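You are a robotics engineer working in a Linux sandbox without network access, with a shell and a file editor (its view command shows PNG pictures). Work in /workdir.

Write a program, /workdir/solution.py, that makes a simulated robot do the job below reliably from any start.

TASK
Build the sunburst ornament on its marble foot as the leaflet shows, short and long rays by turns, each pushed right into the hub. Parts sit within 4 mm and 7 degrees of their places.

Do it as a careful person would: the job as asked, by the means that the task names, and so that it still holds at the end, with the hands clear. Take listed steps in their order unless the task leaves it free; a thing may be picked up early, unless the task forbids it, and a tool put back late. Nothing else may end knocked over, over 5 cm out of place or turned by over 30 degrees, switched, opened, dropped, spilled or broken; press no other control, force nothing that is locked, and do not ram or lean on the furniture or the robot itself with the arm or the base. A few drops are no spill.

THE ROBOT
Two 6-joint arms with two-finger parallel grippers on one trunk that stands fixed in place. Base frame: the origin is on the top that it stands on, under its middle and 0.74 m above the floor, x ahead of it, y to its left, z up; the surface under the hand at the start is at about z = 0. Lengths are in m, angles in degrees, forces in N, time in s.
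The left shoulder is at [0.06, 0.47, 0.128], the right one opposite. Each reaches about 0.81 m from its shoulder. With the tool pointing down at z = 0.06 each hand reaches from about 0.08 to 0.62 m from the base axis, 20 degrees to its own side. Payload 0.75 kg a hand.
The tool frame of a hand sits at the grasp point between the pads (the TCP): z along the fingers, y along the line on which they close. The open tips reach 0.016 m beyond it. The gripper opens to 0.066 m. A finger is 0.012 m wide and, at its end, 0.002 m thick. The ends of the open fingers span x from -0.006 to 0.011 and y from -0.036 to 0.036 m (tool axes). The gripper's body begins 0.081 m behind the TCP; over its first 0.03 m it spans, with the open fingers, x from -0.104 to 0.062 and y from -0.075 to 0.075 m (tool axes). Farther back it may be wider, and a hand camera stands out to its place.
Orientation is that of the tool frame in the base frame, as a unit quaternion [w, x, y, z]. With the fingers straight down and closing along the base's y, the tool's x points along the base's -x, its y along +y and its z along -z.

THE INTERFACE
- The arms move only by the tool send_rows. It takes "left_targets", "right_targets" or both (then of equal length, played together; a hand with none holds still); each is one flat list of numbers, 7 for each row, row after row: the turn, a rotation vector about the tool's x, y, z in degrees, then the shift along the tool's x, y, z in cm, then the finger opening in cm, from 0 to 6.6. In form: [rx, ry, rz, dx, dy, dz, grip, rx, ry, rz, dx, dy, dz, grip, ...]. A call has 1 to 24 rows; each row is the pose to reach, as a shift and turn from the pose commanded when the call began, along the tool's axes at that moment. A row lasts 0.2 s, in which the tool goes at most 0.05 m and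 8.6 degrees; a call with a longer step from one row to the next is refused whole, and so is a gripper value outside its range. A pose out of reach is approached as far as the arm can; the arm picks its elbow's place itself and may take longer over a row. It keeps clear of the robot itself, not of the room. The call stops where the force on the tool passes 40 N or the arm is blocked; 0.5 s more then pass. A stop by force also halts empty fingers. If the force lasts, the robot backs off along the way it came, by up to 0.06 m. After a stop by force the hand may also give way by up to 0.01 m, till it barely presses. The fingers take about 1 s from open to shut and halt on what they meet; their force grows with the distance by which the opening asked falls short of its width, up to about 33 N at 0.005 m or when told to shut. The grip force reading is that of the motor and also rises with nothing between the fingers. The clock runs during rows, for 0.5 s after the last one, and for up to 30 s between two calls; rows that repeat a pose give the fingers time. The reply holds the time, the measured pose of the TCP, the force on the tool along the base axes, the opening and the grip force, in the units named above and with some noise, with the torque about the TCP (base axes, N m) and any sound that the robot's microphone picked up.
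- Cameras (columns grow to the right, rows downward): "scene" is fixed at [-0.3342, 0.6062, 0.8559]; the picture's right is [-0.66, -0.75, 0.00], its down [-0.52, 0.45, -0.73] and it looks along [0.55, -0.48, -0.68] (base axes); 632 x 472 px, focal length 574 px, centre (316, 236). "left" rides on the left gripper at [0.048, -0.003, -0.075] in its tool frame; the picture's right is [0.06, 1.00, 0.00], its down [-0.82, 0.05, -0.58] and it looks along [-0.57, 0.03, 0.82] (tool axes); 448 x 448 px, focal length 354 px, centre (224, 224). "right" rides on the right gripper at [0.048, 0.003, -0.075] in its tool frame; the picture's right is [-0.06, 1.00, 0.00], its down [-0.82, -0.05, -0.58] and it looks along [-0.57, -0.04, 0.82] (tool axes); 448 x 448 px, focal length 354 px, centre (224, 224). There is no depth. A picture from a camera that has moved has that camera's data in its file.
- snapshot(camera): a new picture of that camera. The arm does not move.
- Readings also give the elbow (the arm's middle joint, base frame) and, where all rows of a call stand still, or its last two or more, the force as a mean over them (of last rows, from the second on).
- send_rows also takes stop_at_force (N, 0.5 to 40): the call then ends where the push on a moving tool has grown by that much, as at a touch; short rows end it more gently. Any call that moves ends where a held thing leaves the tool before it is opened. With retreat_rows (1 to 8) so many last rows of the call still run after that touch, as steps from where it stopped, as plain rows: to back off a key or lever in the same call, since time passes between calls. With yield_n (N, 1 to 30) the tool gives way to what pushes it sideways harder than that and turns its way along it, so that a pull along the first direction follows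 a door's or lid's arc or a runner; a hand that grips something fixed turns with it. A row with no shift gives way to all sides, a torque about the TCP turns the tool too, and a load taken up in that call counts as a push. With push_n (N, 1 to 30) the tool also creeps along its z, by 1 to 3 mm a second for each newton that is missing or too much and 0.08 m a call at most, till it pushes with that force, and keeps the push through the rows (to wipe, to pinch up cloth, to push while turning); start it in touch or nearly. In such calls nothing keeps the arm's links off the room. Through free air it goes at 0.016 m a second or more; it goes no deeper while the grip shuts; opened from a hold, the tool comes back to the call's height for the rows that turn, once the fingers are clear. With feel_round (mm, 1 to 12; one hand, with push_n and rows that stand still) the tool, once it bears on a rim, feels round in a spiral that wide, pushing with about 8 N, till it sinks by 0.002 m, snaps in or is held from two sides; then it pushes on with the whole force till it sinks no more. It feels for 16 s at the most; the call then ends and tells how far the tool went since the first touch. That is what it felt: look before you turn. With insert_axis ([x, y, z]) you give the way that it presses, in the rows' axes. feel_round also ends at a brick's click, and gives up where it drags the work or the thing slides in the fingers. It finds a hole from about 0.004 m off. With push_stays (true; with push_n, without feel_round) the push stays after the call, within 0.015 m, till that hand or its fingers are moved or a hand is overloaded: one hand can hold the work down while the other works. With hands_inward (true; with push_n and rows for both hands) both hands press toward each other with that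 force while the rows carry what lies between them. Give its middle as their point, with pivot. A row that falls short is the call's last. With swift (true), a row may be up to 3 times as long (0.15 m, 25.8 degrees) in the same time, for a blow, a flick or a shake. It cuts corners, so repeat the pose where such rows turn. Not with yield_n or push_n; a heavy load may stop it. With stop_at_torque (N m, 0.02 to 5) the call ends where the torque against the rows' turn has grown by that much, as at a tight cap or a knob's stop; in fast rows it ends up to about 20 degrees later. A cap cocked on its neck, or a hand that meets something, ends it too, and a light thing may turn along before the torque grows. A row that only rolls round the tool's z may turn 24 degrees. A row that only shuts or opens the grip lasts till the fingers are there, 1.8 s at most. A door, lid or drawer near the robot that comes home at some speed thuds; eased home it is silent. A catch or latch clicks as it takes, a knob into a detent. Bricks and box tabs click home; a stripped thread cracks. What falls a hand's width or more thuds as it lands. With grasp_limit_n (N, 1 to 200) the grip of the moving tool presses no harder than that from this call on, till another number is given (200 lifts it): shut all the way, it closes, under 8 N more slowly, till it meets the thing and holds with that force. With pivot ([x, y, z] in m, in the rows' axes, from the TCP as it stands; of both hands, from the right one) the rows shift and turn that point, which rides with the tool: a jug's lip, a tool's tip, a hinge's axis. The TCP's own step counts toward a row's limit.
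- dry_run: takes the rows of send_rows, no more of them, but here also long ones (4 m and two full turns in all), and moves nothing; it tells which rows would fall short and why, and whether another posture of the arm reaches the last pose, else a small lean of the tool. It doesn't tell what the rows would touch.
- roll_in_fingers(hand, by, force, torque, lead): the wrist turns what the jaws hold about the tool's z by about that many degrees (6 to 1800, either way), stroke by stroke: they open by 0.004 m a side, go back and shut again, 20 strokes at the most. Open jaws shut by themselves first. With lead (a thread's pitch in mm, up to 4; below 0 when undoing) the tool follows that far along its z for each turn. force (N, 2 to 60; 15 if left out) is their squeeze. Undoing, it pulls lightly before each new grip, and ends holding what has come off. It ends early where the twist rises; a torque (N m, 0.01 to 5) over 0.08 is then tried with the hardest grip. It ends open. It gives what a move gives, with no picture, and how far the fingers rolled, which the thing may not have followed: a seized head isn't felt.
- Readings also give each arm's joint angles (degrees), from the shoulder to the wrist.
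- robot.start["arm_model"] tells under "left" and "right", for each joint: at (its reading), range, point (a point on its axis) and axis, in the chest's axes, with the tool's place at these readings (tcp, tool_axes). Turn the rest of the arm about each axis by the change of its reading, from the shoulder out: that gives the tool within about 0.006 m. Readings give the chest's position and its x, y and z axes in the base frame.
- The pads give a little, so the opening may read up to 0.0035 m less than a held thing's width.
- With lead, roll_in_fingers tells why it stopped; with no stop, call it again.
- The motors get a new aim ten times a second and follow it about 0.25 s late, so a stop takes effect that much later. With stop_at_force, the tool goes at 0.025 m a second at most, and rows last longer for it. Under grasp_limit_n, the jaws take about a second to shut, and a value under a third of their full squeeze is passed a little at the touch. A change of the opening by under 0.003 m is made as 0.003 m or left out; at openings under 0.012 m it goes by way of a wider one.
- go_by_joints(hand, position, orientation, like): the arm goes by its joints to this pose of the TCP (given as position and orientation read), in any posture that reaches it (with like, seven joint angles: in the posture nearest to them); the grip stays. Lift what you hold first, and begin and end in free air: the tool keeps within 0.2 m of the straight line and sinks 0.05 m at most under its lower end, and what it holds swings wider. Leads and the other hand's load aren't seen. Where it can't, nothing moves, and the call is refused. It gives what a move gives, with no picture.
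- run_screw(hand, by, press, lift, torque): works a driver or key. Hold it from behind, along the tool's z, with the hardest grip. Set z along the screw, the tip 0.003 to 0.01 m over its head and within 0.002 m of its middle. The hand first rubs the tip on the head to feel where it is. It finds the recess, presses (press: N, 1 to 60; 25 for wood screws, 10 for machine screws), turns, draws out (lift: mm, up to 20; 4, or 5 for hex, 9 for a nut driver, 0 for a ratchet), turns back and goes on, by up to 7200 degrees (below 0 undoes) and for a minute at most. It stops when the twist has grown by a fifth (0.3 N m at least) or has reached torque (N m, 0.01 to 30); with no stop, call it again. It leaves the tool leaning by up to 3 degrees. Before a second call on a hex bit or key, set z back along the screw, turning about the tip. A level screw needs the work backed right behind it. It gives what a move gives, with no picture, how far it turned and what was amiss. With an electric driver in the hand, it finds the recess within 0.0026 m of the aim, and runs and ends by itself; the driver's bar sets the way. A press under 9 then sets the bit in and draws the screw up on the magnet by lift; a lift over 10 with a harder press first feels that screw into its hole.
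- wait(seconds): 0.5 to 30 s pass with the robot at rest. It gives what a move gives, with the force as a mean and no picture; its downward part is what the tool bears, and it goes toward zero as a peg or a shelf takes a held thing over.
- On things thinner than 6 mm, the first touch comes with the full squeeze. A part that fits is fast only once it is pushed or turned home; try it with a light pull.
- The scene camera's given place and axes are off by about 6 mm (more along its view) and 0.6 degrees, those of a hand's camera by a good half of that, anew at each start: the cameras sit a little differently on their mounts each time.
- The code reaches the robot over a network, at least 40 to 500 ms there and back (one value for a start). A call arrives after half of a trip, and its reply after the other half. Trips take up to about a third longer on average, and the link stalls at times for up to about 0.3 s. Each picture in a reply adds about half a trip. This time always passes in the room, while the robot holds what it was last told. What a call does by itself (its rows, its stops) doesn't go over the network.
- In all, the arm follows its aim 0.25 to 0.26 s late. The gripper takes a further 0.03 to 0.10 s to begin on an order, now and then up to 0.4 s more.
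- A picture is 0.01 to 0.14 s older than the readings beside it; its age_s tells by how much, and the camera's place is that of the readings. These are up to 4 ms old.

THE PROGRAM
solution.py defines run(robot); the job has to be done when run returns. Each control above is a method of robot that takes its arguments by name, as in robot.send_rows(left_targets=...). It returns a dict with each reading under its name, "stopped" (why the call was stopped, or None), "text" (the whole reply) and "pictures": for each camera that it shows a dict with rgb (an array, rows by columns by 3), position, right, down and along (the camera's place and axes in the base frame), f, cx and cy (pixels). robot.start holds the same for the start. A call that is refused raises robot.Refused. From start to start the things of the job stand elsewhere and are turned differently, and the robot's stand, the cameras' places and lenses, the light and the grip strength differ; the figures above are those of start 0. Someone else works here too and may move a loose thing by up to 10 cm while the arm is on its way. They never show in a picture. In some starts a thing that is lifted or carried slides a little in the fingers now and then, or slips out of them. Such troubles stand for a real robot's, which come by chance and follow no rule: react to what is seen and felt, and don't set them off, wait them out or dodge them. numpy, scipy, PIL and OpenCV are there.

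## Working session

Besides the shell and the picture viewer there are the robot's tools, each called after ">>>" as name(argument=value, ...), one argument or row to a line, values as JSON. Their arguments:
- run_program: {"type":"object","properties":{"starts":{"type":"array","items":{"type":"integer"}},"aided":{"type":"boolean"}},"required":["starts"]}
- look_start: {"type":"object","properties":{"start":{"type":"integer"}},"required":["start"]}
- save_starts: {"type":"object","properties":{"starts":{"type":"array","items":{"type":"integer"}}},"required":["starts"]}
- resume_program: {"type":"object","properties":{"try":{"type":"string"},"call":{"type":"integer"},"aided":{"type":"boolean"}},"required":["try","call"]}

Start 0 reads:
t: 0.0
left_position: [0.3954, 0.4705, 0.2034]
left_orientation: [-0.007, 0.002, 1.0, 0.001]
left_contact_force: [-0.2, -0.4, 0.5]
left_wrist_torque: [0.04, 0.01, -0.01]
left_gripper_width: 0.0659
left_finger_force: 0.1
left_joint angles: [0.0, -3.8, 0.0, 99.2, -0.1, 85.4, -0.2]
left_elbow: [0.0999, 0.4698, 0.431]
right_position: [0.3038, -0.2872, 0.3059]
right_orientation: [-0.004, -0.002, 1.0, -0.003]
right_contact_force: [0.6, -0.1, 0.4]
right_wrist_torque: [-0.08, 0.0, 0.03]
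right_gripper_width: 0.0659
right_finger_force: 0.1
right_joint angles: [36.9, -8.2, 0.0, 84.3, 0.0, 104.6, 36.6]
right_elbow: [0.0731, -0.46, 0.4331]
chest position: [0.0002, 0.0001, 0.128]
chest axes: [[1.0, 0.0, 0.0], [0.0, 1.0, 0.0], [0.0, 0.0, 1.0]]
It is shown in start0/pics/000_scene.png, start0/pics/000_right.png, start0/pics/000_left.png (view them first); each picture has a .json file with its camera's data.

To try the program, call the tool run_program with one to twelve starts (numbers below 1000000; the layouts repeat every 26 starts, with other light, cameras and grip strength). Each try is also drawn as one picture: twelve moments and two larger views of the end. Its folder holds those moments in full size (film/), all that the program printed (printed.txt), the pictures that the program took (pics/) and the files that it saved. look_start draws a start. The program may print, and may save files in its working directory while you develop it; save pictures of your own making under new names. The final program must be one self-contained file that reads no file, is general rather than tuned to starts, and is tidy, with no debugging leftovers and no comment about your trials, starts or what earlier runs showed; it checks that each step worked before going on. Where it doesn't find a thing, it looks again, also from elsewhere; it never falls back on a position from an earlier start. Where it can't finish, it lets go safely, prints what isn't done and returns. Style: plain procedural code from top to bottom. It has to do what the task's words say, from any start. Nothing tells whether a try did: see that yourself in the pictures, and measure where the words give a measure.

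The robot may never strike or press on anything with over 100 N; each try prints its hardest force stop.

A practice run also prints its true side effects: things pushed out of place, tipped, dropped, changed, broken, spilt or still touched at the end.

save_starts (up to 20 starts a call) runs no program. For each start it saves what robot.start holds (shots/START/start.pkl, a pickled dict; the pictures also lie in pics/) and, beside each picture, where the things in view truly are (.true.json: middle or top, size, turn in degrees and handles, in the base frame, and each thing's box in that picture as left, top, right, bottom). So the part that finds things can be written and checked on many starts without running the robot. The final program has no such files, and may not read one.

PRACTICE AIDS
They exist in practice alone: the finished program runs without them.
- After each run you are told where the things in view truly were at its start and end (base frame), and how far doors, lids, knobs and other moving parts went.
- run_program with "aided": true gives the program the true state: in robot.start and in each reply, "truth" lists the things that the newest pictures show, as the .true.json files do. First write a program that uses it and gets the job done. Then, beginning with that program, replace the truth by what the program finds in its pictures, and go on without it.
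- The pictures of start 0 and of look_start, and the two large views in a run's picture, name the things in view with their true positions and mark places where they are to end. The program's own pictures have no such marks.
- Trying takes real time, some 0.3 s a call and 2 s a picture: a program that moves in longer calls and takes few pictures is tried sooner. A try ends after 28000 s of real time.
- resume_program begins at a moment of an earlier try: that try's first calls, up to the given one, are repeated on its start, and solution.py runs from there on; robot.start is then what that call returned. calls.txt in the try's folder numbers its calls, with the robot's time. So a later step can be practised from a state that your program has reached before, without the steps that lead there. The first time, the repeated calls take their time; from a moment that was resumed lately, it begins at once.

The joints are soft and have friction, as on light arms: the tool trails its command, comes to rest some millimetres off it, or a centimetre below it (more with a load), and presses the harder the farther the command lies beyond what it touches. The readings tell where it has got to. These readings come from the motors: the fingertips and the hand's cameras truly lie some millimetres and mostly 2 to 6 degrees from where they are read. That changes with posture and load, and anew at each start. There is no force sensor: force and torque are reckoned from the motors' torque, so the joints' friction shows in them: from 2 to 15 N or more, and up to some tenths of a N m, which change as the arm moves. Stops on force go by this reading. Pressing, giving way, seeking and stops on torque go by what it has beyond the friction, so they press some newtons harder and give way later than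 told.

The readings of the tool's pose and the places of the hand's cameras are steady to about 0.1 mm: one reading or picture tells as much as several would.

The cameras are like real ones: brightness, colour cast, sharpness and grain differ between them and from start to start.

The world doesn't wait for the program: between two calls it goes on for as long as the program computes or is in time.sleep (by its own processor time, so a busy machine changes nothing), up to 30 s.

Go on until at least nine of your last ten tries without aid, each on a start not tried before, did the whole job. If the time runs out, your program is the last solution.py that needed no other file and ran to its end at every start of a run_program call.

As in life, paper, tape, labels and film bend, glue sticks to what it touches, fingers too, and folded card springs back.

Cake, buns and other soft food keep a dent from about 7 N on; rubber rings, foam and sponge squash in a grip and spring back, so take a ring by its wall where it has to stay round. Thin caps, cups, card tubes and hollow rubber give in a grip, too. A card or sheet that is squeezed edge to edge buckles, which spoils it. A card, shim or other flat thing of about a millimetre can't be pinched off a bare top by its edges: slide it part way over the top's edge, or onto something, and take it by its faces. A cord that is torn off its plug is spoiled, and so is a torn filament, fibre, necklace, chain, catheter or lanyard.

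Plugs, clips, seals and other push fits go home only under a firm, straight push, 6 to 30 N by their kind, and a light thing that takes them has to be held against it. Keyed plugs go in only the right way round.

```bash
cd /workdir; ls -laR . | head -50; cat start0/pics/*.json; nproc; free -g; python3 -c "import sys; print(sys.version)"; pip list 2>/dev/null
```

```text
.:
total 16
drwxr-xr-x  4 agent agent 4096 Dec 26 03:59 .
drwxr-xr-x 22 root  root  4096 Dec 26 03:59 ..
drwxr-xr-x  2 agent agent 4096 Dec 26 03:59 pics
drwxr-xr-x  3 agent agent 4096 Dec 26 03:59 start0

./pics:
total 8
drwxr-xr-x 2 agent agent 4096 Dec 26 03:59 .
drwxr-xr-x 4 agent agent 4096 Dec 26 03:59 ..

./start0:
total 12
drwxr-xr-x 3 agent agent 4096 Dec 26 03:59 .
drwxr-xr-x 4 agent agent 4096 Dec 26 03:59 ..
drwxr-xr-x 2 agent agent 4096 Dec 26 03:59 pics

./start0/pics:
total 1008
drwxr-xr-x 2 agent agent   4096 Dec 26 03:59 .
drwxr-xr-x 3 agent agent   4096 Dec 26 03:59 ..
-rw-r--r-- 1 agent agent    196 Jan  1  1970 000_left.json
-rw-r--r-- 1 agent agent 254580 Jan  1  1970 000_left.png
-rw-r--r-- 1 agent agent    201 Jan  1  1970 000_right.json
-rw-r--r-- 1 agent agent 252910 Jan  1  1970 000_right.png
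-rw-r--r-- 1 agent agent    198 Jan  1  1970 000_scene.json
-rw-r--r-- 1 agent agent 499637 Jan  1  1970 000_scene.png
{"position": [0.3487, 0.467, 0.2791], "right": [-0.0566, 0.9984, 0.0031], "down": [0.8244, 0.045, 0.5643], "along": [0.5631, 0.0345, -0.8257], "f": 353.9, "cx": 224.0, "cy": 224.0, "age_s": 0.093}{"position": [0.2565, -0.2841, 0.3806], "right": [0.0568, 0.9983, -0.0076], "down": [0.8215, -0.0423, 0.5687], "along": [0.5674, -0.0385, -0.8225], "f": 353.9, "cx": 224.0, "cy": 224.0, "age_s": 0.087}{"position": [-0.3342, 0.6062, 0.8559], "right": [-0.6576, -0.7534, 0.0], "down": [-0.5155, 0.45, -0.7292], "along": [0.5494, -0.4795, -0.6843], "f": 574.5, "cx": 316.0, "cy": 236.0, "age_s": 0.105}2
               total        used        free      shared  buff/cache   available
Mem:               3           0           3           0           0           3
Swap:              0           0           0
3.13.15 (main, Aug  5 2026, 12:25:43) [GCC 15.3.0]
```

View /workdir/start0/pics/000_scene.png

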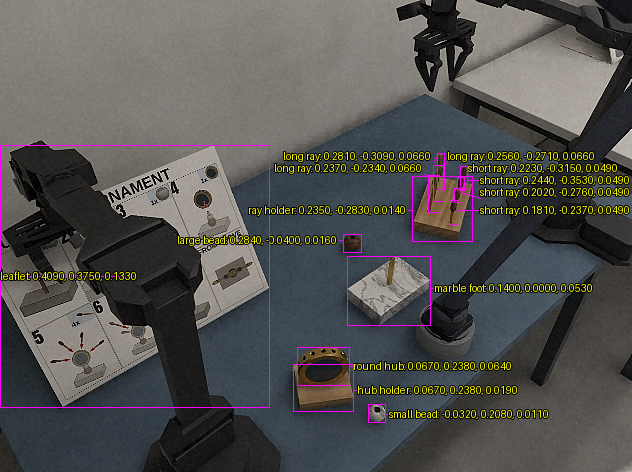

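View /workdir/start0/pics/000_right.png

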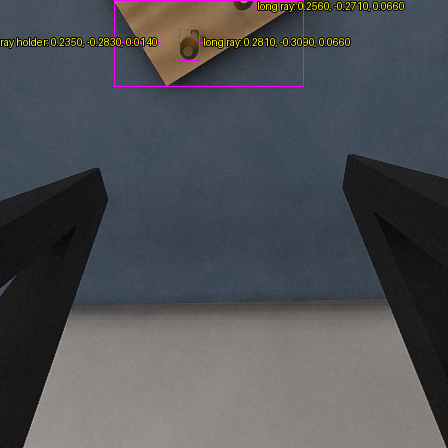

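View /workdir/start0/pics/000_left.png

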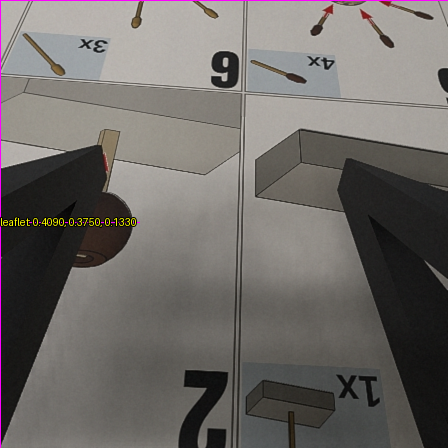

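>>> save_starts(
  starts=[0,1,2,3,4,5,6,7,8,9,10,11,12],
)

```text
shots/0: start.pkl, pics/000_scene.true.json, pics/000_right.true.json, pics/000_left.true.json
shots/1: start.pkl, pics/000_scene.true.json, pics/000_right.true.json, pics/000_left.true.json
shots/2: start.pkl, pics/000_scene.true.json, pics/000_right.true.json, pics/000_left.true.json
shots/3: start.pkl, pics/000_scene.true.json, pics/000_right.true.json, pics/000_left.true.json
shots/4: start.pkl, pics/000_scene.true.json, pics/000_right.true.json, pics/000_left.true.json
start 5: the simulator could not run this start; take another
shots/6: start.pkl, pics/000_scene.true.json, pics/000_right.true.json, pics/000_left.true.json
shots/7: start.pkl, pics/000_scene.true.json, pics/000_right.true.json, pics/000_left.true.json
shots/8: start.pkl, pics/000_scene.true.json, pics/000_right.true.json, pics/000_left.true.json
shots/9: start.pkl, pics/000_scene.true.json, pics/000_right.true.json, pics/000_left.true.json
shots/10: start.pkl, pics/000_scene.true.json, pics/000_right.true.json, pics/000_left.true.json
shots/11: start.pkl, pics/000_scene.true.json, pics/000_right.true.json, pics/000_left.true.json
shots/12: start.pkl, pics/000_scene.true.json, pics/000_right.true.json, pics/000_left.true.json
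```

>>> look_start(
  start=1,
)

```text
t: 0.0
left_position: [0.3949, 0.4697, 0.2035]
left_orientation: [-0.007, 0.002, 1.0, 0.002]
left_contact_force: [0.0, 0.4, -0.2]
left_wrist_torque: [0.0, -0.02, 0.01]
left_gripper_width: 0.066
left_finger_force: 0.1
left_joint angles: [0.2, -3.8, 0.0, 99.2, -0.2, 85.5, -0.1]
left_elbow: [0.0989, 0.4703, 0.4312]
right_position: [0.3079, -0.2826, 0.3407]
right_orientation: [-0.004, -0.002, 1.0, -0.003]
right_contact_force: [0.0, 1.1, 0.1]
right_wrist_torque: [-0.03, 0.01, -0.02]
right_gripper_width: 0.066
right_finger_force: 0.0
right_joint angles: [37.0, -5.0, 0.0, 73.8, 0.1, 111.9, 36.8]
right_elbow: [0.0871, -0.4501, 0.432]
chest position: [-0.0002, 0.0001, 0.1281]
chest axes: [[1.0, 0.0, 0.0], [0.0, 1.0, 0.0], [0.0, 0.0, 1.0]]
pictures: runs/002_start1/pics/000_scene.png, runs/002_start1/pics/000_right.png, runs/002_start1/pics/000_left.png
```

```bash
cd /workdir; ls -R shots/0; cat shots/0/pics/*.true.json; python3 -c "
import pickle
d=pickle.load(open('shots/0/start.pkl','rb'))
for k,v in d.items():
    if k!='pictures': print(k,':',v)
print({k:{a:(b if a!='rgb' else b.shape) for a,b in v.items()} for k,v in d['pictures'].items()})
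"
```

```text
shots/0:
pics
start.pkl

shots/0/pics:
000_left.json
000_left.png
000_left.true.json
000_right.json
000_right.png
000_right.true.json
000_scene.json
000_scene.png
000_scene.true.json
{"time_s": 0.0, "things": [{"name": "large bead", "centre": [0.284, -0.04, 0.016], "size": [0.039, 0.039, 0.032], "yaw": -83.0, "tilt": 0, "foot_top_z": [0.0, 0.032]}, {"name": "small bead", "centre": [-0.032, 0.208, 0.011], "size": [0.028, 0.028, 0.021], "yaw": -84.0, "tilt": 0, "foot_top_z": [0.0, 0.021]}, {"name": "round hub", "centre": [0.067, 0.238, 0.064], "size": [0.084, 0.018, 0.082], "yaw": -122.0, "tilt": 0, "foot_top_z": [0.023, 0.105]}, {"name": "short ray", "centre": [0.181, -0.237, 0.049], "size": [0.013, 0.013, 0.08], "yaw": -61.0, "tilt": 0, "foot_top_z": [0.009, 0.089]}, {"name": "long ray", "centre": [0.237, -0.234, 0.066], "size": [0.013, 0.013, 0.115], "yaw": -61.0, "tilt": 2, "foot_top_z": [0.008, 0.124]}, {"name": "short ray", "centre": [0.202, -0.276, 0.049], "size": [0.013, 0.013, 0.08], "yaw": -61.0, "tilt": 0, "foot_top_z": [0.009, 0.089]}, {"name": "long ray", "centre": [0.256, -0.271, 0.066], "size": [0.013, 0.013, 0.115], "yaw": -61.0, "tilt": 2, "foot_top_z": [0.008, 0.124]}, {"name": "short ray", "centre": [0.223, -0.315, 0.049], "size": [0.013, 0.013, 0.08], "yaw": -61.0, "tilt": 0, "foot_top_z": [0.009, 0.089]}, {"name": "long ray", "centre": [0.281, -0.309, 0.066], "size": [0.013, 0.013, 0.115], "yaw": -61.0, "tilt": 2, "foot_top_z": [0.008, 0.124]}, {"name": "short ray", "centre": [0.244, -0.353, 0.049], "size": [0.013, 0.013, 0.08], "yaw": -61.0, "tilt": 0, "foot_top_z": [0.009, 0.089]}, {"name": "leaflet", "centre": [0.409, 0.375, 0.133], "size": [0.42, 0.193, 0.265], "yaw": -92.0, "tilt": 0, "foot_top_z": [0.0, 0.265], "box": [0, 0, 448, 448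]}, {"name": "ray holder", "centre": [0.235, -0.283, 0.014], "size": [0.18, 0.1, 0.028], "yaw": -61.0, "tilt": 0, "foot_top_z": [0.0, 0.029]}, {"name": "marble foot", "centre": [0.14, 0.0, 0.053], "size": [0.14, 0.09, 0.105], "yaw": -90.0, "tilt": 0, "foot_top_z": [0.0, 0.105]}, {"name": "hub holder", "centre": [0.067, 0.238, 0.019], "size": [0.09, 0.08, 0.038], "yaw": -122.0, "tilt": 0, "foot_top_z": [0.0, 0.038]}]}{"time_s": 0.0, "things": [{"name": "large bead", "centre": [0.284, -0.04, 0.016], "size": [0.039, 0.039, 0.032], "yaw": -83.0, "tilt": 0, "foot_top_z": [0.0, 0.032]}, {"name": "small bead", "centre": [-0.032, 0.208, 0.011], "size": [0.028, 0.028, 0.021], "yaw": -84.0, "tilt": 0, "foot_top_z": [0.0, 0.021]}, {"name": "round hub", "centre": [0.067, 0.238, 0.064], "size": [0.084, 0.018, 0.082], "yaw": -122.0, "tilt": 0, "foot_top_z": [0.023, 0.105]}, {"name": "short ray", "centre": [0.181, -0.237, 0.049], "size": [0.013, 0.013, 0.08], "yaw": -61.0, "tilt": 0, "foot_top_z": [0.009, 0.089]}, {"name": "long ray", "centre": [0.237, -0.234, 0.066], "size": [0.013, 0.013, 0.115], "yaw": -61.0, "tilt": 2, "foot_top_z": [0.008, 0.124]}, {"name": "short ray", "centre": [0.202, -0.276, 0.049], "size": [0.013, 0.013, 0.08], "yaw": -61.0, "tilt": 0, "foot_top_z": [0.009, 0.089]}, {"name": "long ray", "centre": [0.256, -0.271, 0.066], "size": [0.013, 0.013, 0.115], "yaw": -61.0, "tilt": 2, "foot_top_z": [0.008, 0.124], "box": [233, 0, 253, 11]}, {"name": "short ray", "centre": [0.223, -0.315, 0.049], "size": [0.013, 0.013, 0.08], "yaw": -61.0, "tilt": 0, "foot_top_z": [0.009, 0.089]}, {"name": "long ray", "centre": [0.281, -0.309, 0.066], "size": [0.013, 0.013, 0.115], "yaw": -61.0, "tilt": 2, "foot_top_z": [0.008, 0.124], "box": [179, 29, 199, 60]}, {"name": "short ray", "centre":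 [0.244, -0.353, 0.049], "size": [0.013, 0.013, 0.08], "yaw": -61.0, "tilt": 0, "foot_top_z": [0.009, 0.089]}, {"name": "leaflet", "centre": [0.409, 0.375, 0.133], "size": [0.42, 0.193, 0.265], "yaw": -92.0, "tilt": 0, "foot_top_z": [0.0, 0.265]}, {"name": "ray holder", "centre": [0.235, -0.283, 0.014], "size": [0.18, 0.1, 0.028], "yaw": -61.0, "tilt": 0, "foot_top_z": [0.0, 0.029], "box": [114, 0, 303, 86]}, {"name": "marble foot", "centre": [0.14, 0.0, 0.053], "size": [0.14, 0.09, 0.105], "yaw": -90.0, "tilt": 0, "foot_top_z": [0.0, 0.105]}, {"name": "hub holder", "centre": [0.067, 0.238, 0.019], "size": [0.09, 0.08, 0.038], "yaw": -122.0, "tilt": 0, "foot_top_z": [0.0, 0.038]}]}{"time_s": 0.0, "things": [{"name": "large bead", "centre": [0.284, -0.04, 0.016], "size": [0.039, 0.039, 0.032], "yaw": -83.0, "tilt": 0, "foot_top_z": [0.0, 0.032], "box": [343, 234, 361, 252]}, {"name": "small bead", "centre": [-0.032, 0.208, 0.011], "size": [0.028, 0.028, 0.021], "yaw": -84.0, "tilt": 0, "foot_top_z": [0.0, 0.021], "box": [368, 404, 385, 422]}, {"name": "round hub", "centre": [0.067, 0.238, 0.064], "size": [0.084, 0.018, 0.082], "yaw": -122.0, "tilt": 0, "foot_top_z": [0.023, 0.105], "box": [297, 347, 349, 385]}, {"name": "short ray", "centre": [0.181, -0.237, 0.049], "size": [0.013, 0.013, 0.08], "yaw": -61.0, "tilt": 0, "foot_top_z": [0.009, 0.089], "box": [449, 200, 457, 224]}, {"name": "long ray", "centre": [0.237, -0.234, 0.066], "size": [0.013, 0.013, 0.115], "yaw": -61.0, "tilt": 2, "foot_top_z": [0.008, 0.124], "box": [428, 175, 439, 212]}, {"name": "short ray", "centre": [0.202, -0.276, 0.049], "size": [0.013, 0.013, 0.08], "yaw": -61.0, "tilt": 0, "foot_top_z": [0.009, 0.089], "box": [454, 188, 461, 202]}, {"name": "long ray", "centre": [0.256, -0.271, 0.066], "size":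 [0.013, 0.013, 0.115], "yaw": -61.0, "tilt": 2, "foot_top_z": [0.008, 0.124], "box": [433, 165, 443, 201]}, {"name": "short ray", "centre": [0.223, -0.315, 0.049], "size": [0.013, 0.013, 0.08], "yaw": -61.0, "tilt": 0, "foot_top_z": [0.009, 0.089], "box": [457, 177, 464, 190]}, {"name": "long ray", "centre": [0.281, -0.309, 0.066], "size": [0.013, 0.013, 0.115], "yaw": -61.0, "tilt": 2, "foot_top_z": [0.008, 0.124], "box": [437, 153, 444, 189]}, {"name": "short ray", "centre": [0.244, -0.353, 0.049], "size": [0.013, 0.013, 0.08], "yaw": -61.0, "tilt": 0, "foot_top_z": [0.009, 0.089], "box": [460, 166, 467, 189]}, {"name": "leaflet", "centre": [0.409, 0.375, 0.133], "size": [0.42, 0.193, 0.265], "yaw": -92.0, "tilt": 0, "foot_top_z": [0.0, 0.265], "box": [0, 145, 269, 407]}, {"name": "ray holder", "centre": [0.235, -0.283, 0.014], "size": [0.18, 0.1, 0.028], "yaw": -61.0, "tilt": 0, "foot_top_z": [0.0, 0.029], "box": [412, 176, 472, 241]}, {"name": "marble foot", "centre": [0.14, 0.0, 0.053], "size": [0.14, 0.09, 0.105], "yaw": -90.0, "tilt": 0, "foot_top_z": [0.0, 0.105], "box": [347, 256, 430, 325]}, {"name": "hub holder", "centre": [0.067, 0.238, 0.019], "size": [0.09, 0.08, 0.038], "yaw": -122.0, "tilt": 0, "foot_top_z": [0.0, 0.038], "box": [293, 364, 353, 411]}]}stopped : None
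text : t: 0.0
left_position: [0.3954, 0.4705, 0.2034]
left_orientation: [-0.007, 0.002, 1.0, 0.001]
left_contact_force: [-0.2, -0.4, 0.5]
left_wrist_torque: [0.04, 0.01, -0.01]
left_gripper_width: 0.0659
left_finger_force: 0.1
left_joint angles: [0.0, -3.8, 0.0, 99.2, -0.1, 85.4, -0.2]
left_elbow: [0.0999, 0.4698, 0.431]
right_position: [0.3038, -0.2872, 0.3059]
right_orientation: [-0.004, -0.002, 1.0, -0.003]
right_contact_force: [0.6, -0.1, 0.4]
right_wrist_torque: [-0.08, 0.0, 0.03]
right_gripper_width: 0.0659
right_finger_force: 0.1
right_joint angles: [36.9, -8.2, 0.0, 84.3, 0.0, 104.6, 36.6]
right_elbow: [0.0731, -0.46, 0.4331]
chest position: [0.0002, 0.0001, 0.128]
chest axes: [[1.0, 0.0, 0.0], [0.0, 1.0, 0.0], [0.0, 0.0, 1.0]]
t : 0.0
left_position : [0.3954, 0.4705, 0.2034]
left_orientation : [-0.007, 0.002, 1.0, 0.001]
left_contact_force : [-0.2, -0.4, 0.5]
left_wrist_torque : [0.04, 0.01, -0.01]
left_gripper_width : 0.0659
left_finger_force : 0.1
left_joint angles : [0.0, -3.8, 0.0, 99.2, -0.1, 85.4, -0.2]
left_elbow : [0.0999, 0.4698, 0.431]
right_position : [0.3038, -0.2872, 0.3059]
right_orientation : [-0.004, -0.002, 1.0, -0.003]
right_contact_force : [0.6, -0.1, 0.4]
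right_wrist_torque : [-0.08, 0.0, 0.03]
right_gripper_width : 0.0659
right_finger_force : 0.1
right_joint angles : [36.9, -8.2, 0.0, 84.3, 0.0, 104.6, 36.6]
right_elbow : [0.0731, -0.46, 0.4331]
chest position : [0.0002, 0.0001, 0.128]
chest axes : [[1.0, 0.0, 0.0], [0.0, 1.0, 0.0], [0.0, 0.0, 1.0]]
arm_model : {'left': {'at': [-0.01, -3.8, 0.0, 99.21, -0.1, 85.42, -0.24], 'range': [[-175.0, 175.0], [-104.0, 70.0], [0.0, 0.0], [2.0, 178.0], [-175.0, 175.0], [-105.0, 126.0], [-175.0, 175.0]], 'point': [[0.06, 0.47, -0.048], [0.06, 0.47, 0.0], [0.06, 0.47, 0.0], [0.0995, 0.47, 0.3033], [0.2987, 0.47, 0.2845], [0.3982, 0.4701, 0.275], [0.3967, 0.4703, 0.1703]], 'axis': [[0.0, 0.0, -1.0], [-0.0002, 1.0, 0.0], [0.0, 0.0, 0.0], [-0.0002, 1.0, 0.0], [-0.9955, -0.0002, 0.0943], [0.0, 1.0, 0.0018], [0.0145, -0.0018, 0.9999]], 'slides': [False, False, False, False, False, False, False], 'tcp': [0.3954, 0.4704, 0.0753], 'tool_axes': [[-0.9999, 0.0034, 0.0137], [0.0034, 1.0, 0.0018], [-0.0137, 0.0018, -0.9999]]}, 'right': {'at': [36.86, -8.25, 0.0, 84.32, -0.03, 104.61, 36.65], 'range': [[-175.0, 175.0], [-104.0, 70.0], [0.0, 0.0], [2.0, 178.0], [-175.0, 175.0], [-105.0, 126.0], [-175.0, 175.0]], 'point': [[0.06, -0.47, -0.048], [0.06, -0.47, 0.0], [0.06, -0.47, 0.0], [0.0727, -0.4605, 0.3055], [0.228, -0.344, 0.3536], [0.3057, -0.2858, 0.3777], [0.3047, -0.2866, 0.2729]], 'axis': [[0.0, 0.0, 1.0], [-0.5999, 0.8001, 0.0], [0.0, 0.0, 0.0], [-0.5999, 0.8001, 0.0], [0.7766, 0.5823, 0.2407], [-0.5998, 0.8001, -0.0005], [-0.0092, -0.0075, -0.9999]], 'slides': [False, False, False, False, False, False, False], 'tcp': [0.3039, -0.2873, 0.178], 'tool_axes': [[-1.0, -0.0028, 0.0085], [-0.0029, 1.0, -0.0075], [-0.0084, -0.0075, -0.9999]]}}
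{'scene': {'position': array([-0.3342,  0.6062,  0.8559]), 'right': array([-0.6576, -0.7534,  0.    ]), 'down': array([-0.5155,  0.45  , -0.7292]), 'along': array([ 0.5494, -0.4795, -0.6843]), 'f': 574.5, 'cx': 316.0, 'cy': 236.0, 'age_s': 0.105, 'rgb': (472, 632, 3)}, 'right': {'position': array([ 0.2565, -0.2841,  0.3806]), 'right': array([ 0.0568,  0.9983, -0.0076]), 'down': array([ 0.8215, -0.0423,  0.5687]), 'along': array([ 0.5674, -0.0385, -0.8225]), 'f': 353.9, 'cx': 224.0, 'cy': 224.0, 'age_s': 0.087, 'rgb': (448, 448, 3)}, 'left': {'position': array([0.3487, 0.467 , 0.2791]), 'right': array([-0.0566,  0.9984,  0.0031]), 'down': array([0.8244, 0.045 , 0.5643]), 'along': array([ 0.5631,  0.0345, -0.8257]), 'f': 353.9, 'cx': 224.0, 'cy': 224.0, 'age_s': 0.093, 'rgb': (448, 448, 3)}}
```

View /workdir/runs/002_start1/pics/000_scene.png

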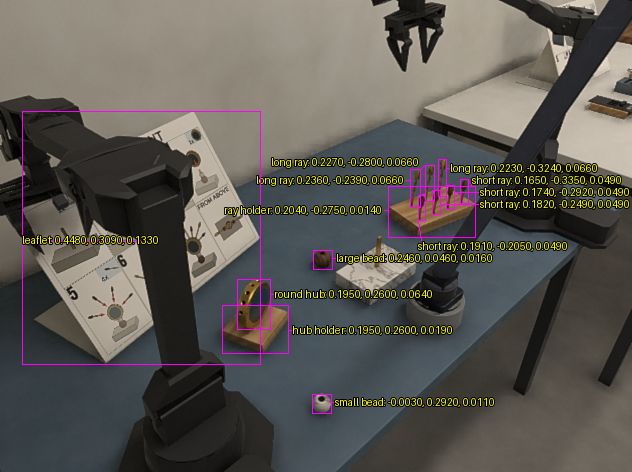

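>>> save_starts(
  starts=[13,14,15,16,17,18,19,20,21,22,23,24,25,31],
)

```text
shots/13: start.pkl, pics/000_scene.true.json, pics/000_right.true.json, pics/000_left.true.json
shots/14: start.pkl, pics/000_scene.true.json, pics/000_right.true.json, pics/000_left.true.json
shots/15: start.pkl, pics/000_scene.true.json, pics/000_right.true.json, pics/000_left.true.json
shots/16: start.pkl, pics/000_scene.true.json, pics/000_right.true.json, pics/000_left.true.json
shots/17: start.pkl, pics/000_scene.true.json, pics/000_right.true.json, pics/000_left.true.json
shots/18: start.pkl, pics/000_scene.true.json, pics/000_right.true.json, pics/000_left.true.json
shots/19: start.pkl, pics/000_scene.true.json, pics/000_right.true.json, pics/000_left.true.json
shots/20: start.pkl, pics/000_scene.true.json, pics/000_right.true.json, pics/000_left.true.json
shots/21: start.pkl, pics/000_scene.true.json, pics/000_right.true.json, pics/000_left.true.json
shots/22: start.pkl, pics/000_scene.true.json, pics/000_right.true.json, pics/000_left.true.json
shots/23: start.pkl, pics/000_scene.true.json, pics/000_right.true.json, pics/000_left.true.json
shots/24: start.pkl, pics/000_scene.true.json, pics/000_right.true.json, pics/000_left.true.json
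shots/25: start.pkl, pics/000_scene.true.json, pics/000_right.true.json, pics/000_left.true.json
shots/31: start.pkl, pics/000_scene.true.json, pics/000_right.true.json, pics/000_left.true.json
```

```bash
cd /workdir; mkdir -p tmp; cat > tmp/ov.py <<'E'
import pickle,json,glob,os,numpy as np
from PIL import Image,ImageDraw
ss=sorted(int(x) for x in os.listdir('shots'))
for k in range(0,len(ss),9):
    W=Image.new('RGB',(632*3,472*3))
    for i,s in enumerate(ss[k:k+9]):
        d=pickle.load(open(f'shots/{s}/start.pkl','rb'))
        im=Image.fromarray(d['pictures']['scene']['rgb'])
        ImageDraw.Draw(im).text((5,5),str(s),fill=(255,0,0))
        W.paste(im,(632*(i%3),472*(i//3)))
    W.save(f'tmp/ov{k//9}.png')
for s in ss:
    t=json.load(open(f'shots/{s}/pics/000_scene.true.json'))['things']
    d=pickle.load(open(f'shots/{s}/start.pkl','rb'))
    print(s,d['pictures']['scene']['position'],d['pictures']['scene']['f'],d['pictures']['left']['f'],d['left_position'],d['right_position'])
    for x in t:
        if 'ray' in x['name'] and 'holder' not in x['name']: continue
        print('   ',x['name'],x['centre'],x['size'],x['yaw'])
    print('   ',[(x['name'][0],x['size'][2],x['tilt']) for x in t if x['name'].endswith(' ray')])
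E
python3 tmp/ov.py
```

```text
0 [-0.3342  0.6062  0.8559] 574.5 353.9 [0.3954, 0.4705, 0.2034] [0.3038, -0.2872, 0.3059]
    large bead [0.284, -0.04, 0.016] [0.039, 0.039, 0.032] -83.0
    small bead [-0.032, 0.208, 0.011] [0.028, 0.028, 0.021] -84.0
    round hub [0.067, 0.238, 0.064] [0.084, 0.018, 0.082] -122.0
    leaflet [0.409, 0.375, 0.133] [0.42, 0.193, 0.265] -92.0
    ray holder [0.235, -0.283, 0.014] [0.18, 0.1, 0.028] -61.0
    marble foot [0.14, 0.0, 0.053] [0.14, 0.09, 0.105] -90.0
    hub holder [0.067, 0.238, 0.019] [0.09, 0.08, 0.038] -122.0
    [('s', 0.08, 0), ('l', 0.115, 2), ('s', 0.08, 0), ('l', 0.115, 2), ('s', 0.08, 0), ('l', 0.115, 2), ('s', 0.08, 0)]
1 [-0.3631  0.6513  0.6805] 525.4 353.9 [0.3949, 0.4697, 0.2035] [0.3079, -0.2826, 0.3407]
    large bead [0.246, 0.046, 0.016] [0.039, 0.039, 0.032] -160.0
    small bead [-0.003, 0.292, 0.011] [0.028, 0.028, 0.021] -51.0
    round hub [0.195, 0.26, 0.064] [0.084, 0.018, 0.082] -69.0
    leaflet [0.448, 0.309, 0.133] [0.42, 0.193, 0.265] -76.0
    ray holder [0.204, -0.275, 0.014] [0.18, 0.1, 0.028] -101.0
    hub holder [0.195, 0.26, 0.019] [0.09, 0.08, 0.038] -69.0
    [('s', 0.08, 0), ('l', 0.115, 2), ('s', 0.08, 0), ('l', 0.115, 2), ('s', 0.08, 0), ('l', 0.115, 2), ('s', 0.08, 0)]
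2 [-0.1144 -0.5444  0.7075] 510.9 353.9 [0.3331, 0.1144, 0.2206] [0.3236, -0.1394, 0.2203]
    large bead [0.294, 0.095, 0.016] [0.039, 0.039, 0.032] -23.0
    small bead [0.176, 0.337, 0.011] [0.028, 0.028, 0.021] -27.0
    round hub [0.075, 0.283, 0.064] [0.084, 0.018, 0.082] -75.0
    marble foot [0.14, 0.1, 0.053] [0.14, 0.09, 0.105] -90.0
    ray holder [0.086, -0.163, 0.014] [0.18, 0.1, 0.028] -87.0
    hub holder [0.075, 0.283, 0.019] [0.09, 0.08, 0.038] -75.0
    leaflet [0.36, 0.493, 0.133] [0.42, 0.193, 0.265] -79.0
    [('s', 0.08, 0), ('l', 0.115, 2), ('s', 0.08, 0), ('l', 0.115, 2), ('s', 0.08, 0), ('l', 0.115, 2), ('s', 0.08, 0)]
3 [-0.2882 -0.5921  0.855 ] 589.7 353.9 [0.397, 0.4693, 0.304] [0.314, -0.4707, 0.3101]
    large bead [0.181, 0.095, 0.016] [0.039, 0.039, 0.032] -105.0
    small bead [0.055, 0.144, 0.011] [0.028, 0.028, 0.021] 156.0
    round hub [0.173, 0.21, 0.064] [0.084, 0.018, 0.082] -106.0
    leaflet [0.397, 0.284, 0.133] [0.42, 0.193, 0.265] -81.0
    ray holder [0.137, -0.25, 0.014] [0.18, 0.1, 0.028] -110.0
    [('s', 0.08, 0), ('l', 0.115, 2), ('s', 0.08, 0), ('l', 0.115, 2), ('s', 0.08, 0), ('l', 0.115, 2), ('s', 0.08, 0)]
4 [-0.296  -0.5156  0.7269] 619.2 353.9 [0.3186, 0.1505, 0.221] [0.3223, -0.1425, 0.2206]
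    large bead [0.26, 0.218, 0.016] [0.039, 0.039, 0.032] -26.0
    small bead [0.283, 0.114, 0.011] [0.028, 0.028, 0.021] -96.0
    round hub [0.036, 0.284, 0.064] [0.084, 0.018, 0.082] -79.0
    ray holder [0.185, -0.174, 0.014] [0.18, 0.1, 0.028] -107.0
    marble foot [0.14, 0.05, 0.053] [0.14, 0.09, 0.105] -90.0
    leaflet [0.435, 0.409, 0.133] [0.42, 0.193, 0.265] -84.0
    hub holder [0.036, 0.284, 0.019] [0.09, 0.08, 0.038] -79.0
    [('s', 0.08, 0), ('l', 0.115, 2), ('s', 0.08, 0), ('l', 0.115, 2), ('s', 0.08, 0), ('l', 0.115, 2), ('s', 0.08, 0)]
6 [-0.2973  0.7257  1.1579] 648.4 353.9 [0.2876, 0.0142, 0.219] [0.3783, -0.4353, 0.2872]
    large bead [0.224, 0.017, 0.016] [0.039, 0.039, 0.032] -94.0
    small bead [0.134, 0.111, 0.011] [0.028, 0.028, 0.021] 41.0
    round hub [0.192, 0.286, 0.064] [0.084, 0.018, 0.082] -101.0
    marble foot [0.14, 0.0, 0.053] [0.14, 0.09, 0.105] -90.0
    leaflet [0.433, 0.275, 0.133] [0.42, 0.193, 0.265] -84.0
    ray holder [0.226, -0.286, 0.014] [0.18, 0.1, 0.028] -112.0
    hub holder [0.192, 0.286, 0.019] [0.09, 0.08, 0.038] -101.0
    [('s', 0.08, 0), ('l', 0.115, 2), ('s', 0.08, 0), ('l', 0.115, 2), ('s', 0.08, 0), ('l', 0.115, 2), ('s', 0.08, 0)]
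7 [-0.4489 -1.2937  1.0719] 648.4 353.9 [0.3953, 0.4691, 0.2031] [0.2933, -0.4078, 0.3227]
    small bead [0.147, 0.276, 0.011] [0.028, 0.028, 0.021] -40.0
    round hub [0.163, 0.071, 0.064] [0.084, 0.018, 0.082] -80.0
    leaflet [0.444, 0.234, 0.133] [0.42, 0.193, 0.265] -80.0
    ray holder [0.213, -0.301, 0.014] [0.18, 0.1, 0.028] -62.0
    [('l', 0.115, 2), ('s', 0.08, 0), ('l', 0.115, 2), ('s', 0.08, 0), ('l', 0.115, 2), ('s', 0.08, 0)]
8 [-0.2732 -0.66    0.6048] 591.1 353.9 [0.3372, 0.1026, 0.2201] [0.3073, -0.174, 0.289]
    large bead [0.011, 0.296, 0.016] [0.039, 0.039, 0.032] -28.0
    small bead [0.029, 0.169, 0.011] [0.028, 0.028, 0.021] 43.0
    round hub [0.185, 0.269, 0.064] [0.084, 0.018, 0.082] -75.0
    leaflet [0.411, 0.2, 0.133] [0.42, 0.193, 0.265] -89.0
    marble foot [0.14, 0.0, 0.053] [0.14, 0.09, 0.105] -90.0
    hub holder [0.185, 0.269, 0.019] [0.09, 0.08, 0.038] -75.0
    ray holder [0.025, -0.206, 0.014] [0.18, 0.1, 0.028] -125.0
    [('s', 0.08, 0), ('l', 0.115, 2), ('s', 0.08, 0), ('l', 0.115, 2), ('s', 0.08, 0), ('l', 0.115, 2), ('s', 0.08, 0)]
9 [-0.1873 -0.4733  0.9139] 524.2 353.9 [0.3962, 0.4698, 0.244] [0.3245, -0.3326, 0.2502]
    large bead [0.062, 0.174, 0.016] [0.039, 0.039, 0.032] 18.0
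    small bead [0.15, 0.322, 0.011] [0.028, 0.028, 0.021] 56.0
    round hub [0.219, 0.193, 0.064] [0.084, 0.018, 0.082] -95.0
    leaflet [0.441, 0.281, 0.133] [0.42, 0.193, 0.265] -73.0
    ray holder [0.208, -0.273, 0.014] [0.18, 0.1, 0.028] -101.0
    hub holder [0.219, 0.193, 0.019] [0.09, 0.08, 0.038] -95.0
    marble foot [0.14, 0.0, 0.053] [0.14, 0.09, 0.105] -90.0
    [('s', 0.08, 0), ('l', 0.115, 2), ('s', 0.08, 0), ('l', 0.115, 2), ('s', 0.08, 0), ('l', 0.115, 2), ('s', 0.08, 0)]
10 [-0.4584  0.5622  0.7059] 515.7 353.9 [0.3401, 0.093, 0.2201] [0.3286, -0.2582, 0.2843]
    large bead [0.232, 0.004, 0.016] [0.039, 0.039, 0.032] -49.0
    small bead [0.306, 0.085, 0.011] [0.028, 0.028, 0.021] -100.0
    round hub [0.212, 0.267, 0.064] [0.084, 0.018, 0.082] -101.0
    marble foot [0.14, 0.1, 0.053] [0.14, 0.09, 0.105] -90.0
    hub holder [0.212, 0.267, 0.019] [0.09, 0.08, 0.038] -101.0
    ray holder [0.206, -0.184, 0.014] [0.18, 0.1, 0.028] -129.0
    leaflet [0.466, 0.413, 0.133] [0.42, 0.193, 0.265] -76.0
    [('s', 0.08, 0), ('l', 0.115, 2), ('s', 0.08, 0), ('l', 0.115, 2), ('s', 0.08, 0), ('l', 0.115, 2), ('s', 0.08, 0)]
11 [-0.1021 -0.4609  0.8607] 506.5 353.9 [0.2755, 0.0846, 0.2735] [0.2946, -0.1951, 0.2799]
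    large bead [0.161, 0.355, 0.016] [0.039, 0.039, 0.032] -155.0
    small bead [0.318, 0.024, 0.011] [0.028, 0.028, 0.021] 172.0
    round hub [0.075, 0.171, 0.064] [0.084, 0.018, 0.082] -76.0
    ray holder [0.163, -0.232, 0.014] [0.18, 0.1, 0.028] -52.0
    marble foot [0.14, 0.0, 0.053] [0.14, 0.09, 0.105] -90.0
    hub holder [0.075, 0.171, 0.019] [0.09, 0.08, 0.038] -76.0
    leaflet [0.415, 0.349, 0.133] [0.42, 0.193, 0.265] -67.0
    [('s', 0.08, 0), ('l', 0.115, 2), ('s', 0.08, 0), ('l', 0.115, 2), ('s', 0.08, 0), ('l', 0.115, 2), ('s', 0.08, 0)]
12 [-0.1577 -0.4674  0.846 ] 573.0 353.9 [0.3331, 0.1145, 0.2204] [0.3284, -0.1287, 0.2208]
    large bead [0.058, 0.274, 0.016] [0.039, 0.039, 0.032] -90.0
    small bead [0.227, 0.104, 0.011] [0.028, 0.028, 0.021] 144.0
    round hub [0.221, 0.266, 0.064] [0.084, 0.018, 0.082] -85.0
    ray holder [0.232, -0.214, 0.014] [0.18, 0.1, 0.028] -71.0
    leaflet [0.431, 0.32, 0.133] [0.42, 0.193, 0.265] -75.0
    hub holder [0.221, 0.266, 0.019] [0.09, 0.08, 0.038] -85.0
    marble foot [0.14, 0.0, 0.053] [0.14, 0.09, 0.105] -90.0
    [('s', 0.08, 0), ('l', 0.115, 2), ('s', 0.08, 0), ('l', 0.115, 2), ('s', 0.08, 0), ('l', 0.115, 2), ('s', 0.08, 0)]
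13 [-0.3025 -0.7594  1.027 ] 648.4 353.9 [0.3416, 0.0861, 0.2196] [0.3153, -0.1587, 0.2512]
    large bead [-0.004, 0.216, 0.016] [0.039, 0.039, 0.032] -104.0
    small bead [0.227, -0.022, 0.011] [0.028, 0.028, 0.021] 91.0
    round hub [0.184, 0.25, 0.064] [0.084, 0.018, 0.082] -78.0
    leaflet [0.442, 0.244, 0.133] [0.42, 0.193, 0.265] -73.0
    marble foot [0.14, 0.0, 0.053] [0.14, 0.09, 0.105] -90.0
    hub holder [0.184, 0.25, 0.019] [0.09, 0.08, 0.038] -78.0
    ray holder [0.115, -0.206, 0.014] [0.18, 0.1, 0.028] -61.0
    [('s', 0.08, 0), ('l', 0.115, 2), ('s', 0.08, 0), ('l', 0.115, 2), ('s', 0.08, 0), ('l', 0.115, 2), ('s', 0.08, 0)]
14 [-0.5902  0.6499  1.0852] 648.4 353.9 [0.2889, -0.0037, 0.2193] [0.344, -0.3558, 0.3051]
    large bead [0.328, -0.038, 0.016] [0.039, 0.039, 0.032] 102.0
    small bead [-0.002, 0.296, 0.011] [0.028, 0.028, 0.021] 50.0
    round hub [0.108, 0.272, 0.064] [0.084, 0.018, 0.082] -116.0
    marble foot [0.14, 0.0, 0.053] [0.14, 0.09, 0.105] -90.0
    ray holder [0.106, -0.257, 0.014] [0.18, 0.1, 0.028] -74.0
    hub holder [0.108, 0.272, 0.019] [0.09, 0.08, 0.038] -116.0
    leaflet [0.434, 0.364, 0.133] [0.42, 0.193, 0.265] -76.0
    [('s', 0.08, 0), ('l', 0.115, 2), ('s', 0.08, 0), ('l', 0.115, 2), ('s', 0.08, 0), ('l', 0.115, 2), ('s', 0.08, 0)]
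15 [-0.3954  0.5528  0.7893] 648.4 353.9 [0.3962, 0.4692, 0.2777] [0.3924, -0.4488, 0.2838]
    large bead [0.277, -0.061, 0.016] [0.039, 0.039, 0.032] -46.0
    small bead [0.276, 0.069, 0.011] [0.028, 0.028, 0.021] -168.0
    round hub [0.18, 0.208, 0.064] [0.084, 0.018, 0.082] -69.0
    leaflet [0.452, 0.222, 0.133] [0.42, 0.193, 0.265] -77.0
    ray holder [0.237, -0.313, 0.014] [0.18, 0.1, 0.028] -129.0
    hub holder [0.18, 0.208, 0.019] [0.09, 0.08, 0.038] -69.0
    [('s', 0.08, 0), ('l', 0.115, 2), ('s', 0.08, 0), ('l', 0.115, 2), ('s', 0.08, 0), ('l', 0.115, 2), ('s', 0.08, 0)]
16 [-0.1123 -0.457   0.692 ] 563.0 353.9 [0.3658, 0.3818, 0.2692] [0.2892, 0.0008, 0.2197]
    large bead [0.241, 0.194, 0.016] [0.039, 0.039, 0.032] -137.0
    small bead [0.039, 0.155, 0.011] [0.028, 0.028, 0.021] 100.0
    round hub [0.19, 0.343, 0.064] [0.084, 0.018, 0.082] -115.0
    leaflet [0.433, 0.469, 0.133] [0.42, 0.193, 0.265] -70.0
    ray holder [0.192, -0.09, 0.014] [0.18, 0.1, 0.028] -72.0
    marble foot [0.14, 0.1, 0.053] [0.14, 0.09, 0.105] -90.0
    hub holder [0.19, 0.343, 0.019] [0.09, 0.08, 0.038] -115.0
    [('s', 0.08, 0), ('l', 0.115, 2), ('s', 0.08, 0), ('l', 0.115, 2), ('s', 0.08, 0), ('l', 0.115, 2), ('s', 0.08, 0)]
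17 [-0.1339 -0.6218  0.6078] 634.1 353.9 [0.3467, 0.0619, 0.2192] [0.3672, -0.1983, 0.2213]
    large bead [0.164, 0.116, 0.016] [0.039, 0.039, 0.032] -73.0
    small bead [0.056, 0.306, 0.011] [0.028, 0.028, 0.021] -95.0
    round hub [0.184, 0.274, 0.064] [0.084, 0.018, 0.082] -107.0
    ray holder [0.208, -0.204, 0.014] [0.18, 0.1, 0.028] -90.0
    marble foot [0.14, 0.0, 0.053] [0.14, 0.09, 0.105] -90.0
    leaflet [0.419, 0.323, 0.133] [0.42, 0.193, 0.265] -75.0
    hub holder [0.184, 0.274, 0.019] [0.09, 0.08, 0.038] -107.0
    [('s', 0.08, 0), ('l', 0.115, 2), ('s', 0.08, 0), ('l', 0.115, 2), ('s', 0.08, 0), ('l', 0.115, 2), ('s', 0.08, 0)]
18 [-0.1083 -0.2863  0.8957] 513.1 353.9 [0.3785, 0.2771, 0.2548] [0.2802, -0.0695, 0.2678]
    large bead [0.269, 0.129, 0.016] [0.039, 0.039, 0.032] -116.0
    small bead [0.079, 0.262, 0.011] [0.028, 0.028, 0.021] -45.0
    round hub [0.204, 0.341, 0.064] [0.084, 0.018, 0.082] -102.0
    leaflet [0.447, 0.462, 0.133] [0.42, 0.193, 0.265] -82.0
    ray holder [0.158, -0.095, 0.014] [0.18, 0.1, 0.028] -74.0
    hub holder [0.204, 0.341, 0.019] [0.09, 0.08, 0.038] -102.0
    marble foot [0.14, 0.1, 0.053] [0.14, 0.09, 0.105] -90.0
    [('s', 0.08, 0), ('l', 0.115, 2), ('s', 0.08, 0), ('l', 0.115, 2), ('s', 0.08, 0), ('l', 0.115, 2), ('s', 0.08, 0)]
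19 [-0.0317 -0.6499  0.7475] 566.9 353.9 [0.2884, 0.0124, 0.2194] [0.3, -0.2917, 0.3293]
    large bead [0.022, 0.291, 0.016] [0.039, 0.039, 0.032] 86.0
    small bead [0.167, 0.308, 0.011] [0.028, 0.028, 0.021] -123.0
    round hub [0.14, 0.153, 0.064] [0.084, 0.018, 0.082] -50.0
    marble foot [0.14, 0.0, 0.053] [0.14, 0.09, 0.105] -90.0
    leaflet [0.379, 0.211, 0.133] [0.42, 0.193, 0.265] -80.0
    hub holder [0.14, 0.153, 0.019] [0.09, 0.08, 0.038] -50.0
    ray holder [0.004, -0.182, 0.014] [0.18, 0.1, 0.028] -95.0
    [('s', 0.08, 0), ('l', 0.115, 2), ('s', 0.08, 0), ('l', 0.115, 2), ('s', 0.08, 0), ('l', 0.115, 2), ('s', 0.08, 0)]
20 [ 0.047  -0.5383  0.8232] 555.1 353.9 [0.2853, 0.0386, 0.2682] [0.3309, -0.298, 0.2695]
    large bead [0.196, 0.128, 0.016] [0.039, 0.039, 0.032] 177.0
    small bead [0.259, 0.072, 0.011] [0.028, 0.028, 0.021] 31.0
    round hub [0.186, 0.23, 0.064] [0.084, 0.018, 0.082] -94.0
    marble foot [0.14, 0.0, 0.053] [0.14, 0.09, 0.105] -90.0
    leaflet [0.452, 0.235, 0.133] [0.42, 0.193, 0.265] -74.0
    hub holder [0.186, 0.23, 0.019] [0.09, 0.08, 0.038] -94.0
    ray holder [0.093, -0.189, 0.014] [0.18, 0.1, 0.028] -107.0
    [('s', 0.08, 0), ('l', 0.115, 2), ('s', 0.08, 0), ('l', 0.115, 2), ('s', 0.08, 0), ('l', 0.115, 2), ('s', 0.08, 0)]
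21 [-0.3346  0.7342  0.655 ] 582.1 353.9 [0.2885, -0.0052, 0.2194] [0.3079, -0.3651, 0.2888]
    large bead [0.164, -0.133, 0.016] [0.039, 0.039, 0.032] -73.0
    small bead [0.053, 0.119, 0.011] [0.028, 0.028, 0.021] -4.0
    round hub [0.161, 0.278, 0.064] [0.084, 0.018, 0.082] -56.0
    marble foot [0.14, 0.0, 0.053] [0.14, 0.09, 0.105] -90.0
    ray holder [0.2, -0.275, 0.014] [0.18, 0.1, 0.028] -96.0
    hub holder [0.161, 0.278, 0.019] [0.09, 0.08, 0.038] -56.0
    leaflet [0.409, 0.382, 0.133] [0.42, 0.193, 0.265] -78.0
    [('s', 0.08, 0), ('l', 0.115, 2), ('s', 0.08, 0), ('l', 0.115, 2), ('s', 0.08, 0), ('l', 0.115, 2), ('s', 0.08, 0)]
22 [-0.1775 -0.5679  0.9336] 510.0 353.9 [0.3964, 0.4692, 0.2645] [0.2519, -0.3933, 0.2697]
    large bead [-0.004, 0.27, 0.016] [0.039, 0.039, 0.032] 171.0
    small bead [-0.034, 0.083, 0.011] [0.028, 0.028, 0.021] 124.0
    round hub [0.184, 0.187, 0.064] [0.084, 0.018, 0.082] -64.0
    leaflet [0.433, 0.208, 0.133] [0.42, 0.193, 0.265] -86.0
    ray holder [0.031, -0.233, 0.014] [0.18, 0.1, 0.028] -110.0
    hub holder [0.184, 0.187, 0.019] [0.09, 0.08, 0.038] -64.0
    [('s', 0.08, 0), ('l', 0.115, 2), ('s', 0.08, 0), ('l', 0.115, 2), ('s', 0.08, 0), ('l', 0.115, 2), ('s', 0.08, 0)]
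23 [-0.3838 -0.7049  1.4384] 648.4 353.9 [0.3313, 0.1206, 0.2604] [0.3324, -0.1166, 0.2202]
    large bead [0.262, 0.069, 0.016] [0.039, 0.039, 0.032] -97.0
    small bead [0.095, 0.267, 0.011] [0.028, 0.028, 0.021] -82.0
    round hub [0.184, 0.266, 0.064] [0.084, 0.018, 0.082] -82.0
    ray holder [0.159, -0.126, 0.014] [0.18, 0.1, 0.028] -117.0
    leaflet [0.402, 0.333, 0.133] [0.42, 0.193, 0.265] -77.0
    marble foot [0.14, 0.1, 0.053] [0.14, 0.09, 0.105] -90.0
    hub holder [0.184, 0.266, 0.019] [0.09, 0.08, 0.038] -82.0
    [('s', 0.08, 0), ('l', 0.115, 2), ('s', 0.08, 0), ('l', 0.115, 2), ('s', 0.08, 0), ('l', 0.115, 2), ('s', 0.08, 0)]
24 [-0.3428  0.6888  0.6564] 612.7 353.9 [0.3482, 0.0513, 0.2195] [0.3564, -0.2167, 0.2211]
    large bead [0.081, 0.183, 0.016] [0.039, 0.039, 0.032] 5.0
    small bead [0.017, 0.264, 0.011] [0.028, 0.028, 0.021] 89.0
    round hub [0.19, 0.203, 0.064] [0.084, 0.018, 0.082] -127.0
    ray holder [0.211, -0.225, 0.014] [0.18, 0.1, 0.028] -74.0
    leaflet [0.432, 0.296, 0.133] [0.42, 0.193, 0.265] -83.0
    marble foot [0.14, 0.0, 0.053] [0.14, 0.09, 0.105] -90.0
    hub holder [0.19, 0.203, 0.019] [0.09, 0.08, 0.038] -127.0
    [('s', 0.08, 0), ('l', 0.115, 2), ('s', 0.08, 0), ('l', 0.115, 2), ('s', 0.08, 0), ('l', 0.115, 2), ('s', 0.08, 0)]
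25 [-0.3969 -1.0159  1.4209] 648.4 353.9 [0.5002, 0.4699, 0.2015] [0.293, -0.355, 0.3172]
    large bead [0.266, -0.088, 0.016] [0.039, 0.039, 0.032] -8.0
    small bead [-0.031, 0.162, 0.011] [0.028, 0.028, 0.021] 53.0
    round hub [0.066, 0.237, 0.064] [0.084, 0.018, 0.082] -113.0
    leaflet [0.391, 0.247, 0.133] [0.42, 0.193, 0.265] -84.0
    ray holder [0.05, -0.198, 0.014] [0.18, 0.1, 0.028] -87.0
    [('s', 0.08, 0), ('l', 0.115, 2), ('s', 0.08, 0), ('l', 0.115, 2), ('s', 0.08, 0), ('l', 0.115, 2), ('s', 0.08, 0)]
31 [-0.5988  0.6645  1.0881] 648.4 353.9 [0.2995, 0.4699, 0.2484] [0.3421, -0.3905, 0.2527]
    large bead [0.157, 0.123, 0.016] [0.039, 0.039, 0.032] -145.0
    small bead [-0.028, 0.17, 0.011] [0.028, 0.028, 0.021] 70.0
    round hub [0.113, 0.277, 0.064] [0.084, 0.018, 0.082] -122.0
    leaflet [0.368, 0.354, 0.133] [0.42, 0.193, 0.265] -82.0
    ray holder [0.116, -0.255, 0.014] [0.18, 0.1, 0.028] -79.0
    hub holder [0.113, 0.277, 0.019] [0.09, 0.08, 0.038] -122.0
    [('l', 0.115, 2), ('l', 0.115, 2), ('s', 0.08, 0), ('l', 0.115, 2), ('s', 0.08, 0)]
```

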